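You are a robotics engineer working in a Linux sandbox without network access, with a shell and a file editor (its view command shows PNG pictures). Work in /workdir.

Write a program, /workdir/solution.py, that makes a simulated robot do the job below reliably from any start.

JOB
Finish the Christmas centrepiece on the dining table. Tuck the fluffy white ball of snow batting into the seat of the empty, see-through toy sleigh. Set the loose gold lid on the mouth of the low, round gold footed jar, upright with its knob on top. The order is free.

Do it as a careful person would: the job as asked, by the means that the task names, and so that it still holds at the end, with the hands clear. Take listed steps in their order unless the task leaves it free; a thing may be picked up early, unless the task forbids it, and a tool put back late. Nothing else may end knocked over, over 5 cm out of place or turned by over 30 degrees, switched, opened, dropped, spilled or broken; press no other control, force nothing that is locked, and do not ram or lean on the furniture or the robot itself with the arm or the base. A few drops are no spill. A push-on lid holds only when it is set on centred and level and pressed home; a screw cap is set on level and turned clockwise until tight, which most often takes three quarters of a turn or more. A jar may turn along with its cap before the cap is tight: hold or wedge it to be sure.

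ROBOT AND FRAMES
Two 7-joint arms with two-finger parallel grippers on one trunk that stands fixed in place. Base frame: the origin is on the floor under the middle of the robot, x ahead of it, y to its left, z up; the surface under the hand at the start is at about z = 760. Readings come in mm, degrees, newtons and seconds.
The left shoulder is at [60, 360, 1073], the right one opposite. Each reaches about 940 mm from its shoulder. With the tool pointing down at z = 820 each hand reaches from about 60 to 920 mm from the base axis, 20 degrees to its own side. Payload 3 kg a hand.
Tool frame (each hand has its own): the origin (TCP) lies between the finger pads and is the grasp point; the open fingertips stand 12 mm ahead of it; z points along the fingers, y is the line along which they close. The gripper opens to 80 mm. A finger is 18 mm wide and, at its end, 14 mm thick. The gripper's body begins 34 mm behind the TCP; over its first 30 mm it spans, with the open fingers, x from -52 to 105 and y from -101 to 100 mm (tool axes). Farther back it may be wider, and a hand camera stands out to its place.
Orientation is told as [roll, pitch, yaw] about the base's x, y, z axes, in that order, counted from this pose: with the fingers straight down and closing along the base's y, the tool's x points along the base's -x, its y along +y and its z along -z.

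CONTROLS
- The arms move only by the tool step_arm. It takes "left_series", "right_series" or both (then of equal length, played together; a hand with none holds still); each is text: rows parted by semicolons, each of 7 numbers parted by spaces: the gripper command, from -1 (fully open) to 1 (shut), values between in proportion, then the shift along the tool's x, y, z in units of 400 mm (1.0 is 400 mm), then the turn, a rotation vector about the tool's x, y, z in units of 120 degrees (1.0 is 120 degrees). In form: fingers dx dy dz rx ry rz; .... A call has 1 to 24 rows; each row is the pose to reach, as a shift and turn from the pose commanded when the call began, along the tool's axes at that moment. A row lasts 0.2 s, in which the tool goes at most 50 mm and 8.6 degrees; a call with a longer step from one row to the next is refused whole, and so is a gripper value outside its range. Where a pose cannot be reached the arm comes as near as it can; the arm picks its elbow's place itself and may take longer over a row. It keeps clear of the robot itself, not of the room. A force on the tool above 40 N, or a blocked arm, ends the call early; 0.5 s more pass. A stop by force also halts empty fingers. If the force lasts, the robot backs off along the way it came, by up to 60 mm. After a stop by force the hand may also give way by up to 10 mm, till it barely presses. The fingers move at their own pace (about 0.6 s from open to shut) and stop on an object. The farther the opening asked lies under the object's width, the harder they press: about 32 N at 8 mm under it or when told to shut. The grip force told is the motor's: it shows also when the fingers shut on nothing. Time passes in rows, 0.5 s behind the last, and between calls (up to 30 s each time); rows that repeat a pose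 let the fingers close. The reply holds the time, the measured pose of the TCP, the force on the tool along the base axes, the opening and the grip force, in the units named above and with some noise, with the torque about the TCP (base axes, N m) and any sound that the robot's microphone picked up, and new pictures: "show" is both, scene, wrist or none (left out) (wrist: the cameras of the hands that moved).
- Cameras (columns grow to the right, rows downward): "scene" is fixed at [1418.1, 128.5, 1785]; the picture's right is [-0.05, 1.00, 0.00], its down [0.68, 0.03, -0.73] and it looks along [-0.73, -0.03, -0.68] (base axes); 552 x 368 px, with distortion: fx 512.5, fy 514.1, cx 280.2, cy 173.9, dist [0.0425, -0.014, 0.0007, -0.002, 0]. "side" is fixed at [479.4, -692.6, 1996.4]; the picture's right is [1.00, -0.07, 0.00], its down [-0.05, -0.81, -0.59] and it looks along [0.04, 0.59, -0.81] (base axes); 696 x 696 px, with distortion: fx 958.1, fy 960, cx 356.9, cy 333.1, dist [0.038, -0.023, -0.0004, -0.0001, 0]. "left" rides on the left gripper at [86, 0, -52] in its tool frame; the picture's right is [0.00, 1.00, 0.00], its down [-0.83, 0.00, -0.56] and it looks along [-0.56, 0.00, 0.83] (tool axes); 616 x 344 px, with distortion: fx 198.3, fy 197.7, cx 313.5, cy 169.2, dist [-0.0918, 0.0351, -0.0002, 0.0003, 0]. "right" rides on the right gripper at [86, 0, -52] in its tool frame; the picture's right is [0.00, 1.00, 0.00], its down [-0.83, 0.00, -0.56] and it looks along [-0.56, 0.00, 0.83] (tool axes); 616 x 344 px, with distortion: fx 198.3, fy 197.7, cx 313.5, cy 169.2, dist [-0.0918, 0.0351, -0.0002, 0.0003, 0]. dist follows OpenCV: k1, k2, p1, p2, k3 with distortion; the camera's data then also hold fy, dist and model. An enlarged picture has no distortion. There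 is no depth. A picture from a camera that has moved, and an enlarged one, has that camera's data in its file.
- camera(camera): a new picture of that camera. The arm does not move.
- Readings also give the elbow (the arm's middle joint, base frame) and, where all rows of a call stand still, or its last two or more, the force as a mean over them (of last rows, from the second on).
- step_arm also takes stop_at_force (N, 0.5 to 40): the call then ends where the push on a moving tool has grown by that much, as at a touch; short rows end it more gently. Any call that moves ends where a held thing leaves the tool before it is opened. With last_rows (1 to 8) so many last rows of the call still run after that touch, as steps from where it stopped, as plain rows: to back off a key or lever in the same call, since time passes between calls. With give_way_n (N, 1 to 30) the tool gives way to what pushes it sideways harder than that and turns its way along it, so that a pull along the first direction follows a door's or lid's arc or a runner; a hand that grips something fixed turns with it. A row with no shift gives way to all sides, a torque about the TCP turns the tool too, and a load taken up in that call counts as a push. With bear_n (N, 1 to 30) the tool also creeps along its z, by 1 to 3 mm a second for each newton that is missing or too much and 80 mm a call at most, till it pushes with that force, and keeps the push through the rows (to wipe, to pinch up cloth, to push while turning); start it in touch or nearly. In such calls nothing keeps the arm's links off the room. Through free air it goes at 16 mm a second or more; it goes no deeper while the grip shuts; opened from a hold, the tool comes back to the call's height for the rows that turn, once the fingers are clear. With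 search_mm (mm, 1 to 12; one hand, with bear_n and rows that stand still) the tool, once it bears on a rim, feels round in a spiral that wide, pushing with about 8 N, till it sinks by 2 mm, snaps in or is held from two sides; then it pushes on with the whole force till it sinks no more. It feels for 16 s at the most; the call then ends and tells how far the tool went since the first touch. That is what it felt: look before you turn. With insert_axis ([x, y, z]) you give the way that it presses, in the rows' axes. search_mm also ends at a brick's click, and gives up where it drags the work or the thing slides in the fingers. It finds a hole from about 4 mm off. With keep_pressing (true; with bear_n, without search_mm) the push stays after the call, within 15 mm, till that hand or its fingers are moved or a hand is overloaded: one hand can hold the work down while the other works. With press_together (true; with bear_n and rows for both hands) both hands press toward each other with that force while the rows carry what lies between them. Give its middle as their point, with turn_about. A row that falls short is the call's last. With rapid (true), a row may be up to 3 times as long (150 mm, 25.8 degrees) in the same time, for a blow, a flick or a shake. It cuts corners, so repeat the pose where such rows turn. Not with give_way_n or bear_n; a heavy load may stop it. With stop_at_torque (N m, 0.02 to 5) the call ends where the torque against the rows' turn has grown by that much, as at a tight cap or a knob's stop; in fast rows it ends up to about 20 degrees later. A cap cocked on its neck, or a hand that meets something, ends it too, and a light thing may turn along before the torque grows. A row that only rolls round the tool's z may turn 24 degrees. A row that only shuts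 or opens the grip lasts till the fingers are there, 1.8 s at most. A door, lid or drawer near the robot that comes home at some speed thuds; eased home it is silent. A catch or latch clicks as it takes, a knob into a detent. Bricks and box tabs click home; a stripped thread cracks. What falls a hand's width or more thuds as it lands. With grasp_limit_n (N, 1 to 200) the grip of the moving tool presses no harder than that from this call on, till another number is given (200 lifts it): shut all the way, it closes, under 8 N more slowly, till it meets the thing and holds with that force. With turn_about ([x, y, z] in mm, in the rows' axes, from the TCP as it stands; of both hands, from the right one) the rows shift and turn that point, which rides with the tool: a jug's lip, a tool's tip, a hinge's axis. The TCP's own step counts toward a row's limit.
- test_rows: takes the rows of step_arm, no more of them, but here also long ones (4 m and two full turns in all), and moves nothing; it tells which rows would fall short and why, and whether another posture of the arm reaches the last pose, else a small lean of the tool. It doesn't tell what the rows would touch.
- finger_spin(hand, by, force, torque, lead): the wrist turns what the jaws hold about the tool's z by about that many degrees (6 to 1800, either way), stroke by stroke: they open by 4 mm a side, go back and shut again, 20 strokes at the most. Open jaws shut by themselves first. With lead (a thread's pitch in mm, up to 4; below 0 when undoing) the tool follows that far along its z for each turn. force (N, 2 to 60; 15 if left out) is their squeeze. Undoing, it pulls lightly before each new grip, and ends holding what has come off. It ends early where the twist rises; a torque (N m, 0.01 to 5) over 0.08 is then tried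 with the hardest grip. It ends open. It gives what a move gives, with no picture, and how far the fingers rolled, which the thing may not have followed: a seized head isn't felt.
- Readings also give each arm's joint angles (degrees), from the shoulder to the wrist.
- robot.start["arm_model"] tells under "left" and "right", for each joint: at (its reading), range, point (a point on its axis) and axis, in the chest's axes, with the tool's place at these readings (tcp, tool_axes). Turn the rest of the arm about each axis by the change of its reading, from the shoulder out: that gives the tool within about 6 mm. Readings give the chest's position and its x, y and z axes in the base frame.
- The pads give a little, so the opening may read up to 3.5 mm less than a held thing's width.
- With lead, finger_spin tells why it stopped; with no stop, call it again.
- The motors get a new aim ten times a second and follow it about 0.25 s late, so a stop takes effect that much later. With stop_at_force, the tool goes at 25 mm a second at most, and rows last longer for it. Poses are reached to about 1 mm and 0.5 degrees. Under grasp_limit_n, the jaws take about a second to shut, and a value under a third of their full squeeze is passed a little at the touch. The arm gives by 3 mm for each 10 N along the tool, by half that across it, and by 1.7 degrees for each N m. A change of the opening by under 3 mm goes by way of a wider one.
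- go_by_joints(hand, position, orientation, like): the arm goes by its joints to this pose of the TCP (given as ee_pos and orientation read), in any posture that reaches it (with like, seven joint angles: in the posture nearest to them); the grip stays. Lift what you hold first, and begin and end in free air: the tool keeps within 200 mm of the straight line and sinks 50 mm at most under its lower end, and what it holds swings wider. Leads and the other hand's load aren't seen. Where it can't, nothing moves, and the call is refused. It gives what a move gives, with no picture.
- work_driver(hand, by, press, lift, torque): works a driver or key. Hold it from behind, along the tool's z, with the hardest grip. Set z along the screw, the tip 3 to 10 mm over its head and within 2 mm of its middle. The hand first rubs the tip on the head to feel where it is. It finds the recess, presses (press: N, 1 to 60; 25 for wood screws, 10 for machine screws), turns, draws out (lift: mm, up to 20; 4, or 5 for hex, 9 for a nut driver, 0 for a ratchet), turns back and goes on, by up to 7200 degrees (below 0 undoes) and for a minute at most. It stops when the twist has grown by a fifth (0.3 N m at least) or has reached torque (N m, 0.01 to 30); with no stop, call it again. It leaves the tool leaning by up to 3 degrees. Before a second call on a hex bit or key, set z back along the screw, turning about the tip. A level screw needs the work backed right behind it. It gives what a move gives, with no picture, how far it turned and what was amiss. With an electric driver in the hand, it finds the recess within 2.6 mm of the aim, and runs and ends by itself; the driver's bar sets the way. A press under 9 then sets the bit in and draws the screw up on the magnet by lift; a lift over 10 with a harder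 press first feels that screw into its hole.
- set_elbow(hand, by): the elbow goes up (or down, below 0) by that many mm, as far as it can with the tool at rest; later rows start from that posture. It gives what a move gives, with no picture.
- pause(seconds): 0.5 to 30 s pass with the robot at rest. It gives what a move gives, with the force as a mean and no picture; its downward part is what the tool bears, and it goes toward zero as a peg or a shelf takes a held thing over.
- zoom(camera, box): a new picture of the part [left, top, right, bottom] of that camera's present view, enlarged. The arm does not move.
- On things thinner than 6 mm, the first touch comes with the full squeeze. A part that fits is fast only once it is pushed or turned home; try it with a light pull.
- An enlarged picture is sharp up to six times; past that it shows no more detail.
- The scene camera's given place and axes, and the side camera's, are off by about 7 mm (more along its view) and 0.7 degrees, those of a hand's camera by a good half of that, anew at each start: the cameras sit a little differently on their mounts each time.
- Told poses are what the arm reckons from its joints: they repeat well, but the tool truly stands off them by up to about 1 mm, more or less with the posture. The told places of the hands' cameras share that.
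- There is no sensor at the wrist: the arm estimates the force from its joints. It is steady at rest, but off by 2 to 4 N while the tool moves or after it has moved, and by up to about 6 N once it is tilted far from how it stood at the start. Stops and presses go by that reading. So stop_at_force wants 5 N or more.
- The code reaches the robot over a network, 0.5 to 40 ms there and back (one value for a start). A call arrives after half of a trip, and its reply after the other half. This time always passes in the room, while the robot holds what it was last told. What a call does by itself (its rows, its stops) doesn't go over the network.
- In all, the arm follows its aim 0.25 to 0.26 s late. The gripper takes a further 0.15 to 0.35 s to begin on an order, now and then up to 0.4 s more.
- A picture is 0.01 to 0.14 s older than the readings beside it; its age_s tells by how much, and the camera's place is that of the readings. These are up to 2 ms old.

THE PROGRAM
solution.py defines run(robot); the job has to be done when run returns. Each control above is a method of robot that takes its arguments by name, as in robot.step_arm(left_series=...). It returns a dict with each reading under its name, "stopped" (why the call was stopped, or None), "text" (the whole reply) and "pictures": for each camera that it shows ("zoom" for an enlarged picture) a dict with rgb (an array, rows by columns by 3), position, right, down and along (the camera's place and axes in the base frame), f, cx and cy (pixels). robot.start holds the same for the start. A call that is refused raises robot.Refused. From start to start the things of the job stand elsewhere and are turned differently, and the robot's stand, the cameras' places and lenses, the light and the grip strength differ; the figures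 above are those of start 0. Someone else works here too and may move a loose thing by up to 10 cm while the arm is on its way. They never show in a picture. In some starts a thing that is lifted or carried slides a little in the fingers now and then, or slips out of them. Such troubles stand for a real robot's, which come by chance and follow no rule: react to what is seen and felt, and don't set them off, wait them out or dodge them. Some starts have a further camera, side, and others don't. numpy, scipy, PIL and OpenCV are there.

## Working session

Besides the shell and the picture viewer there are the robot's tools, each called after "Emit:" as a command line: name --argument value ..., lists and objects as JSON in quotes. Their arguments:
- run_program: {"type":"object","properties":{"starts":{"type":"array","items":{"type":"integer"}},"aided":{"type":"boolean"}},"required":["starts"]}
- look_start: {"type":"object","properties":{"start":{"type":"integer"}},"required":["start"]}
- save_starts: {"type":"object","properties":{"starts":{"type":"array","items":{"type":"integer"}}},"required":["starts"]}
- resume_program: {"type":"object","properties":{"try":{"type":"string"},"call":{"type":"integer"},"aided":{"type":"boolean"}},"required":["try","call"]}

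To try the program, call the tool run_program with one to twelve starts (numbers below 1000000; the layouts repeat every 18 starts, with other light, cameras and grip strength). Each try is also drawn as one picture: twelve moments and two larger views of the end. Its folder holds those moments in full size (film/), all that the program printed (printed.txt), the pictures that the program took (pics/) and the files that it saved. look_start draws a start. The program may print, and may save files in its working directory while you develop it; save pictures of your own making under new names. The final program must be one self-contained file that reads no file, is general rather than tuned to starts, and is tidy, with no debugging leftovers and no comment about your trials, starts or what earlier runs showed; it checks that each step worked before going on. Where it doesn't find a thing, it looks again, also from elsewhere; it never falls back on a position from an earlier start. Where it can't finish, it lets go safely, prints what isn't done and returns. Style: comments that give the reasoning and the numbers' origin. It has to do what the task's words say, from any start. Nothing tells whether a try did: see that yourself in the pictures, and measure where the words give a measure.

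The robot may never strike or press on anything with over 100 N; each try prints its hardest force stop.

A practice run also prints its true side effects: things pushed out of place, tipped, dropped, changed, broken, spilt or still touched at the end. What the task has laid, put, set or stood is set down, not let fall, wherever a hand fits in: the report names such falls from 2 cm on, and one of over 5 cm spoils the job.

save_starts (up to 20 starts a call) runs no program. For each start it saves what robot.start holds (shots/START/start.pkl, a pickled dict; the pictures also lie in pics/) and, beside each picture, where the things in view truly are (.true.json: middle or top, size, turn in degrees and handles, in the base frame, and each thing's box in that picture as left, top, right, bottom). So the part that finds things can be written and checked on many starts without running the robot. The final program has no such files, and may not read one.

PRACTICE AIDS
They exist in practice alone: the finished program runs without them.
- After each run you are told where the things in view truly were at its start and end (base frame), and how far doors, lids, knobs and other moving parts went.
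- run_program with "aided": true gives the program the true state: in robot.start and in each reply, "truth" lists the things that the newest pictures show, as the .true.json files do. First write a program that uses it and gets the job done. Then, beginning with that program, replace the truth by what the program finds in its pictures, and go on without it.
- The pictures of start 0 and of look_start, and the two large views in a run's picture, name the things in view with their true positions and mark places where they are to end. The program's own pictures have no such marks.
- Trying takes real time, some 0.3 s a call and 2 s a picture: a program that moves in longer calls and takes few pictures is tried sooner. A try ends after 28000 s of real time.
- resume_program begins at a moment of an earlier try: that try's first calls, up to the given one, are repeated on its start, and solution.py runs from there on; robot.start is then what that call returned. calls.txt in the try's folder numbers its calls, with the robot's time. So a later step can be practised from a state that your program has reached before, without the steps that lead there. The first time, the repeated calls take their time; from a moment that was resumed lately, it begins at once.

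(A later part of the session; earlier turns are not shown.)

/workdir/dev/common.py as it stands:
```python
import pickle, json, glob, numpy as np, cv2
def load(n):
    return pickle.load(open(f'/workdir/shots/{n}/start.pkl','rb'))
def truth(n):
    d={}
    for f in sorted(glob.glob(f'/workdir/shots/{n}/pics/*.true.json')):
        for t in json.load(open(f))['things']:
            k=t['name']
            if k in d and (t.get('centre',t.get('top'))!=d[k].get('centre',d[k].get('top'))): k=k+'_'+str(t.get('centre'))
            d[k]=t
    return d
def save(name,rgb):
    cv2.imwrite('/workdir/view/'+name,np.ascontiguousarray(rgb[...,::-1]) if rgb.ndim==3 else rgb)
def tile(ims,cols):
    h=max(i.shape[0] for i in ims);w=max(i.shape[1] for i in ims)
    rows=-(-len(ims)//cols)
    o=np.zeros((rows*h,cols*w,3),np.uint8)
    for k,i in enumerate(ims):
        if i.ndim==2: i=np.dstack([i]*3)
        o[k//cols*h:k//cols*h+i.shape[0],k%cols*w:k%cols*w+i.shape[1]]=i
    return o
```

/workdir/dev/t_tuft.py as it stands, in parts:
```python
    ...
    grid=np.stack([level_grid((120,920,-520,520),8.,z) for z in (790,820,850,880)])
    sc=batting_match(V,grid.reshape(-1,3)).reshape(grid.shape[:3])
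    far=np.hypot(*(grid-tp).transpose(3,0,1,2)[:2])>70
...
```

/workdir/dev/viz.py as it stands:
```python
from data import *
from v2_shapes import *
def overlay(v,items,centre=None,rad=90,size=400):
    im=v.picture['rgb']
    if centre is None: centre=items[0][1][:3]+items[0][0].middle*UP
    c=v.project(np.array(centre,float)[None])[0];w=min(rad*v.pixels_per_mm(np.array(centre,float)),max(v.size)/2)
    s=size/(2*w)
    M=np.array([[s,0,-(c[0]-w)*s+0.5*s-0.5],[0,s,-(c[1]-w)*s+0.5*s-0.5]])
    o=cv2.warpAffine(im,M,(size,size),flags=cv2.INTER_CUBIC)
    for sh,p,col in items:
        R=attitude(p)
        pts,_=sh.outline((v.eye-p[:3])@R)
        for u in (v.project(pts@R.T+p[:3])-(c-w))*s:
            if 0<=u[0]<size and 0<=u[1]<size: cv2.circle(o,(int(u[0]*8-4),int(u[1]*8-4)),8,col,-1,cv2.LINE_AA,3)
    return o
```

View /workdir/view/a.png

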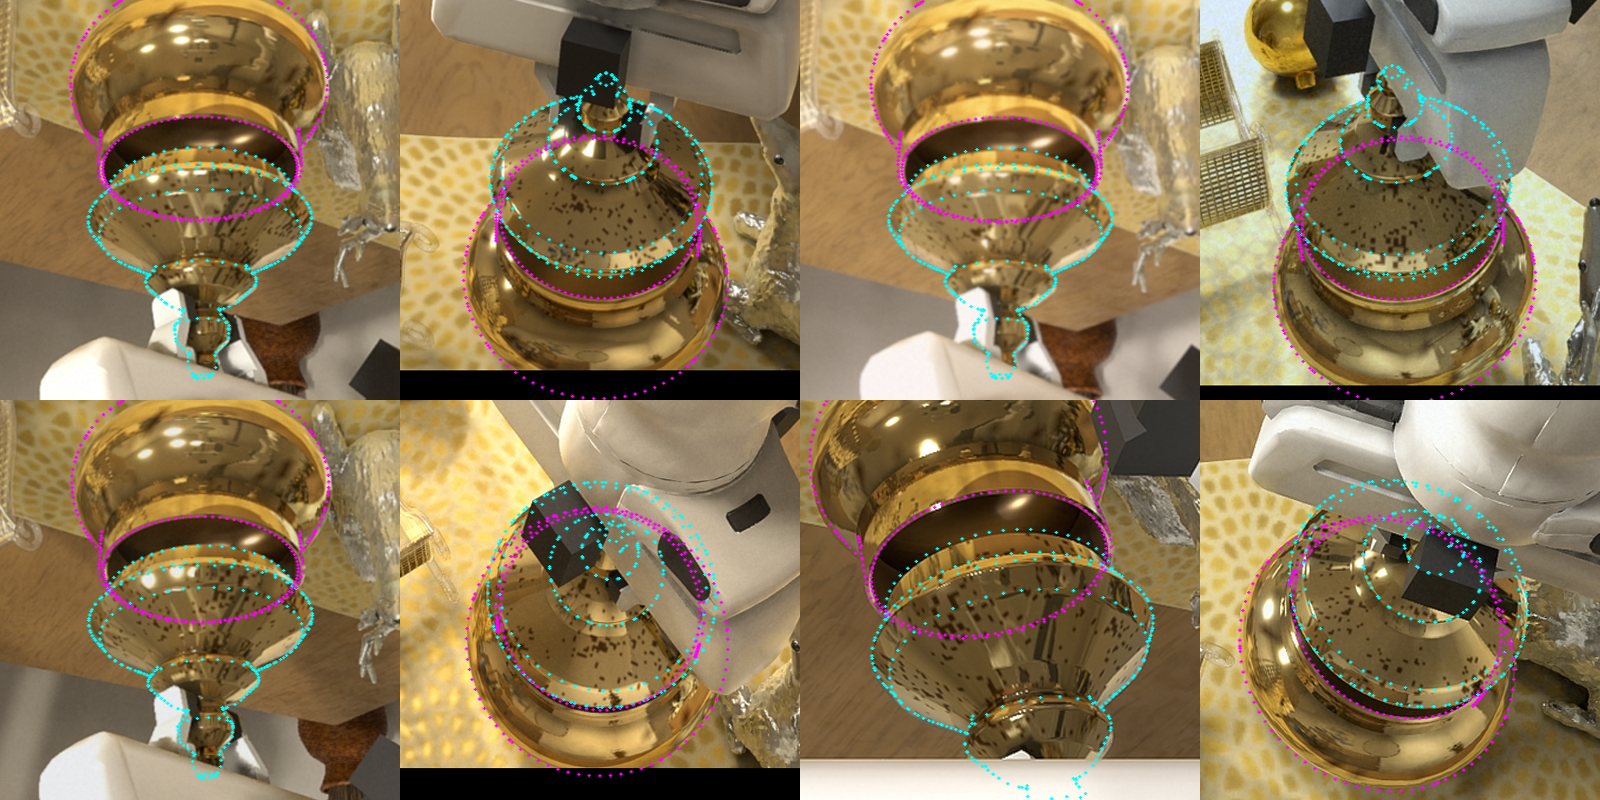

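```bash
cd /workdir/dev; sed -i 's/sc=batting_match(V,grid.reshape(-1,3)).reshape(grid.shape\[:3\])/sc=np.array([batting_match(V,q.reshape(-1,3)) for q in grid]).reshape(grid.shape[:3])/' t_tuft.py; time python t_tuft.py; python - <<'E'
from common import *
for n in range(18):
    T=truth(n);s=load(n);print(n,T['footed jar']['centre'][:2],T['jar lid']['centre'][:2],T['tuft of snow batting']['centre'][:2],s['left_ee_pos'],s['right_ee_pos'])
E
```

```text
search/2nd | outline err area minw@yaw | 850 fit | seated (own,scene) | empty | sleigh w tuft in hand own+scene | sleigh done | lid absent
0  0.65/0.35 [840, -416, 880]|[-1.0, 0.8] 5226 79@150 84|[-3.0, -2.0] 0.57|[-3.0, -3.0, 8.0] 0.63|0.23|[2.0, -3.0, 0.0] 0.59|[-2.0, -1.0, -1.0] 0.66|
17 0.53/0.46 [816, -384, 880]|[-1.9, 0.8] 5272 79@155 85|[-4.0, -2.0] 0.57|[-6.0, -6.0, 10.0] 0.61|0.20|[2.0, -4.0, -0.0] 0.53|[-1.0, -1.0, -0.0] 0.60|
6  0.67/0.35 [288, -224, 880]|[-2.4, 0.3] 5108 77@150 84|[-5.0, -2.0] 0.59|[-7.0, -3.0, 8.0] 0.63|0.23|[2.0, -0.0, -0.0] 0.56|[-4.0, 0.0, -1.0] 0.67|
1  0.66/0.30 [768, 264, 790]|[-0.1, 2.2] 5181 78@150 84|[-2.0, -1.0] 0.57|[-2.0, -2.0, 8.0] 0.63|0.24|[4.0, 2.0, 2.0] 0.40|[2.0, 1.0, 0.0] 0.66| 0.11
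12 0.69/0.31 [768, 312, 790]|[-0.3, 1.2] 5154 78@150 84|[-2.0, -2.0] 0.59|[-3.0, -6.0, 9.0] 0.64|0.23|[-2.0, 1.0, 2.0] 0.52|[2.0, 0.0, 2.0] 0.67| 0.13
13 0.65/0.30 [256, -400, 820]|[-0.5, 1.2] 5197 79@65 84|[-3.0, -3.0] 0.57|[-5.0, -3.0, 9.0] 0.64|0.27|[-2.0, -0.0, 3.0] 0.57|[0.0, 0.0, -1.0] 0.65|
14 0.62/0.33 [768, 264, 790]|[-0.6, 1.8] 5158 78@150 84|[-3.0, -2.0] 0.58|[-2.0, -1.0, 7.0] 0.62|0.22|[0.0, 3.0, 0.0] 0.58|[1.0, 2.0, -1.0] 0.62| 0.09
15 0.65/0.32 [888, -304, 880]|[-1.2, 1.3] 5209 79@150 85|[-3.0, -3.0] 0.58|[-2.0, -3.0, 9.0] 0.62|0.22|[2.0, -0.0, 1.0] 0.48|[2.0, -0.0, 0.0] 0.71|
2  0.66/0.33 [184, 408, 790]|[-1.6, 2.8] 5342 80@150 86|[-4.0, -1.0] 0.55|[-5.0, -3.0, 10.0] 0.62|0.24|[2.0, 0.0, 0.0] 0.61|[2.0, -0.0, -0.0] 0.70|
3  0.60/0.32 [232, 448, 880]|[-1.8, 1.5] 5262 79@150 84|[-3.0, -1.0] 0.57|[-4.0, -3.0, 9.0] 0.61|0.23|[-2.0, -0.0, -2.0] 0.54|[-2.0, 1.0, -1.0] 0.68|
4  0.65/0.32 [264, -408, 820]|[-0.6, 0.3] 5333 79@150 86|[-2.0, -3.0] 0.56|[-4.0, -4.0, 8.0] 0.62|0.21|[2.0, -1.0, 1.0] 0.59|[-1.0, -1.0, -1.0] 0.66|
5  0.68/0.30 [120, -440, 820]|[-0.9, 1.3] 5206 78@150 85|[-3.0, -1.0] 0.57|[-4.0, -4.0, 10.0] 0.62|0.26|[-2.0, 1.0, 0.0] 0.56|[1.0, -1.0, 0.0] 0.70|
7  0.62/0.29 [256, 320, 880]|[-1.0, 1.6] 5175 78@150 84|[-3.0, -2.0] 0.57|[-4.0, -3.0, 8.0] 0.63|0.23|[-2.0, 2.0, -0.0] 0.46|[0.0, -0.0, -0.0] 0.70|
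8  0.70/0.31 [816, 312, 790]|[-0.5, 2.3] 5280 79@150 85|[-3.0, -0.0] 0.57|[-4.0, -2.0, 7.0] 0.65|0.26|[-0.0, 2.0, 2.0] 0.66|[-2.0, 1.0, -2.0] 0.62|
9  0.58/0.31 [240, -384, 820]|[-1.8, 0.5] 5179 78@150 84|[-3.0, -1.0] 0.58|[-4.0, -3.0, 6.0] 0.66|0.27|[0.0, -1.0, -1.0] 0.51|[-2.0, -0.0, -2.0] 0.64|
0 [740.0, 152.0] [302.0, 151.0] [431.0, -150.0] [627.3, 300.9, 1134.9] [542.7, -132.4, 1182.7]
1 [740.0, 52.0] [335.0, -121.0] [431.0, -250.0] [536.3, 154.4, 1129.9] [568.8, -402.1, 1181.8]
2 [690.0, 102.0] [310.0, 33.0] [381.0, -200.0] [474.9, 224.0, 1118.8] [547.2, -233.0, 1141.0]
3 [690.0, 102.0] [267.0, -54.0] [381.0, -200.0] [542.3, 255.2, 1149.9] [507.4, -214.7, 1112.5]
4 [740.0, 152.0] [329.0, 110.0] [431.0, -150.0] [616.8, 326.7, 1188.8] [551.7, -135.6, 1151.3]
5 [740.0, 152.0] [383.0, 122.0] [431.0, -150.0] [518.2, 273.2, 1174.8] [605.0, -219.6, 1182.9]
6 [790.0, 52.0] [461.0, -73.0] [481.0, -250.0] [589.2, 144.2, 1187.0] [507.3, -272.4, 1122.0]
7 [690.0, 52.0] [400.0, -40.0] [381.0, -250.0] [585.5, 153.7, 1119.8] [585.0, -330.1, 1120.5]
8 [790.0, 102.0] [525.0, 93.0] [481.0, -200.0] [557.9, 280.1, 1189.5] [615.1, -270.4, 1115.5]
9 [740.0, 52.0] [408.0, -82.0] [431.0, -250.0] [494.0, 196.5, 1159.9] [518.3, -272.7, 1210.8]
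10 [740.0, 102.0] [439.0, -21.0] [431.0, -200.0] [521.9, 261.9, 1185.6] [559.4, -211.6, 1118.3]
11 [740.0, 102.0] [435.0, -17.0] [431.0, -200.0] [510.2, 204.7, 1171.3] [607.6, -244.8, 1195.4]
12 [740.0, 102.0] [380.0, 50.0] [431.0, -200.0] [484.6, 254.2, 1127.8] [519.3, -228.5, 1173.2]
13 [740.0, 102.0] [313.0, 153.0] [431.0, -200.0] [534.9, 275.8, 1155.6] [661.6, -198.0, 1164.4]
14 [740.0, 52.0] [409.0, -41.0] [431.0, -250.0] [489.0, 196.0, 1149.9] [594.3, -326.6, 1163.9]
15 [690.0, 102.0] [356.0, -62.0] [381.0, -200.0] [580.6, 230.2, 1215.5] [548.1, -281.4, 1188.9]
16 [740.0, 152.0] [350.0, 143.0] [431.0, -150.0] [536.8, 264.1, 1118.3] [537.2, -205.9, 1133.6]
17 [690.0, 102.0] [382.0, 97.0] [381.0, -200.0] [511.5, 211.8, 1204.9] [635.5, -185.8, 1138.4]
real	0m39.986s
user	0m36.616s
sys	0m2.398s
```

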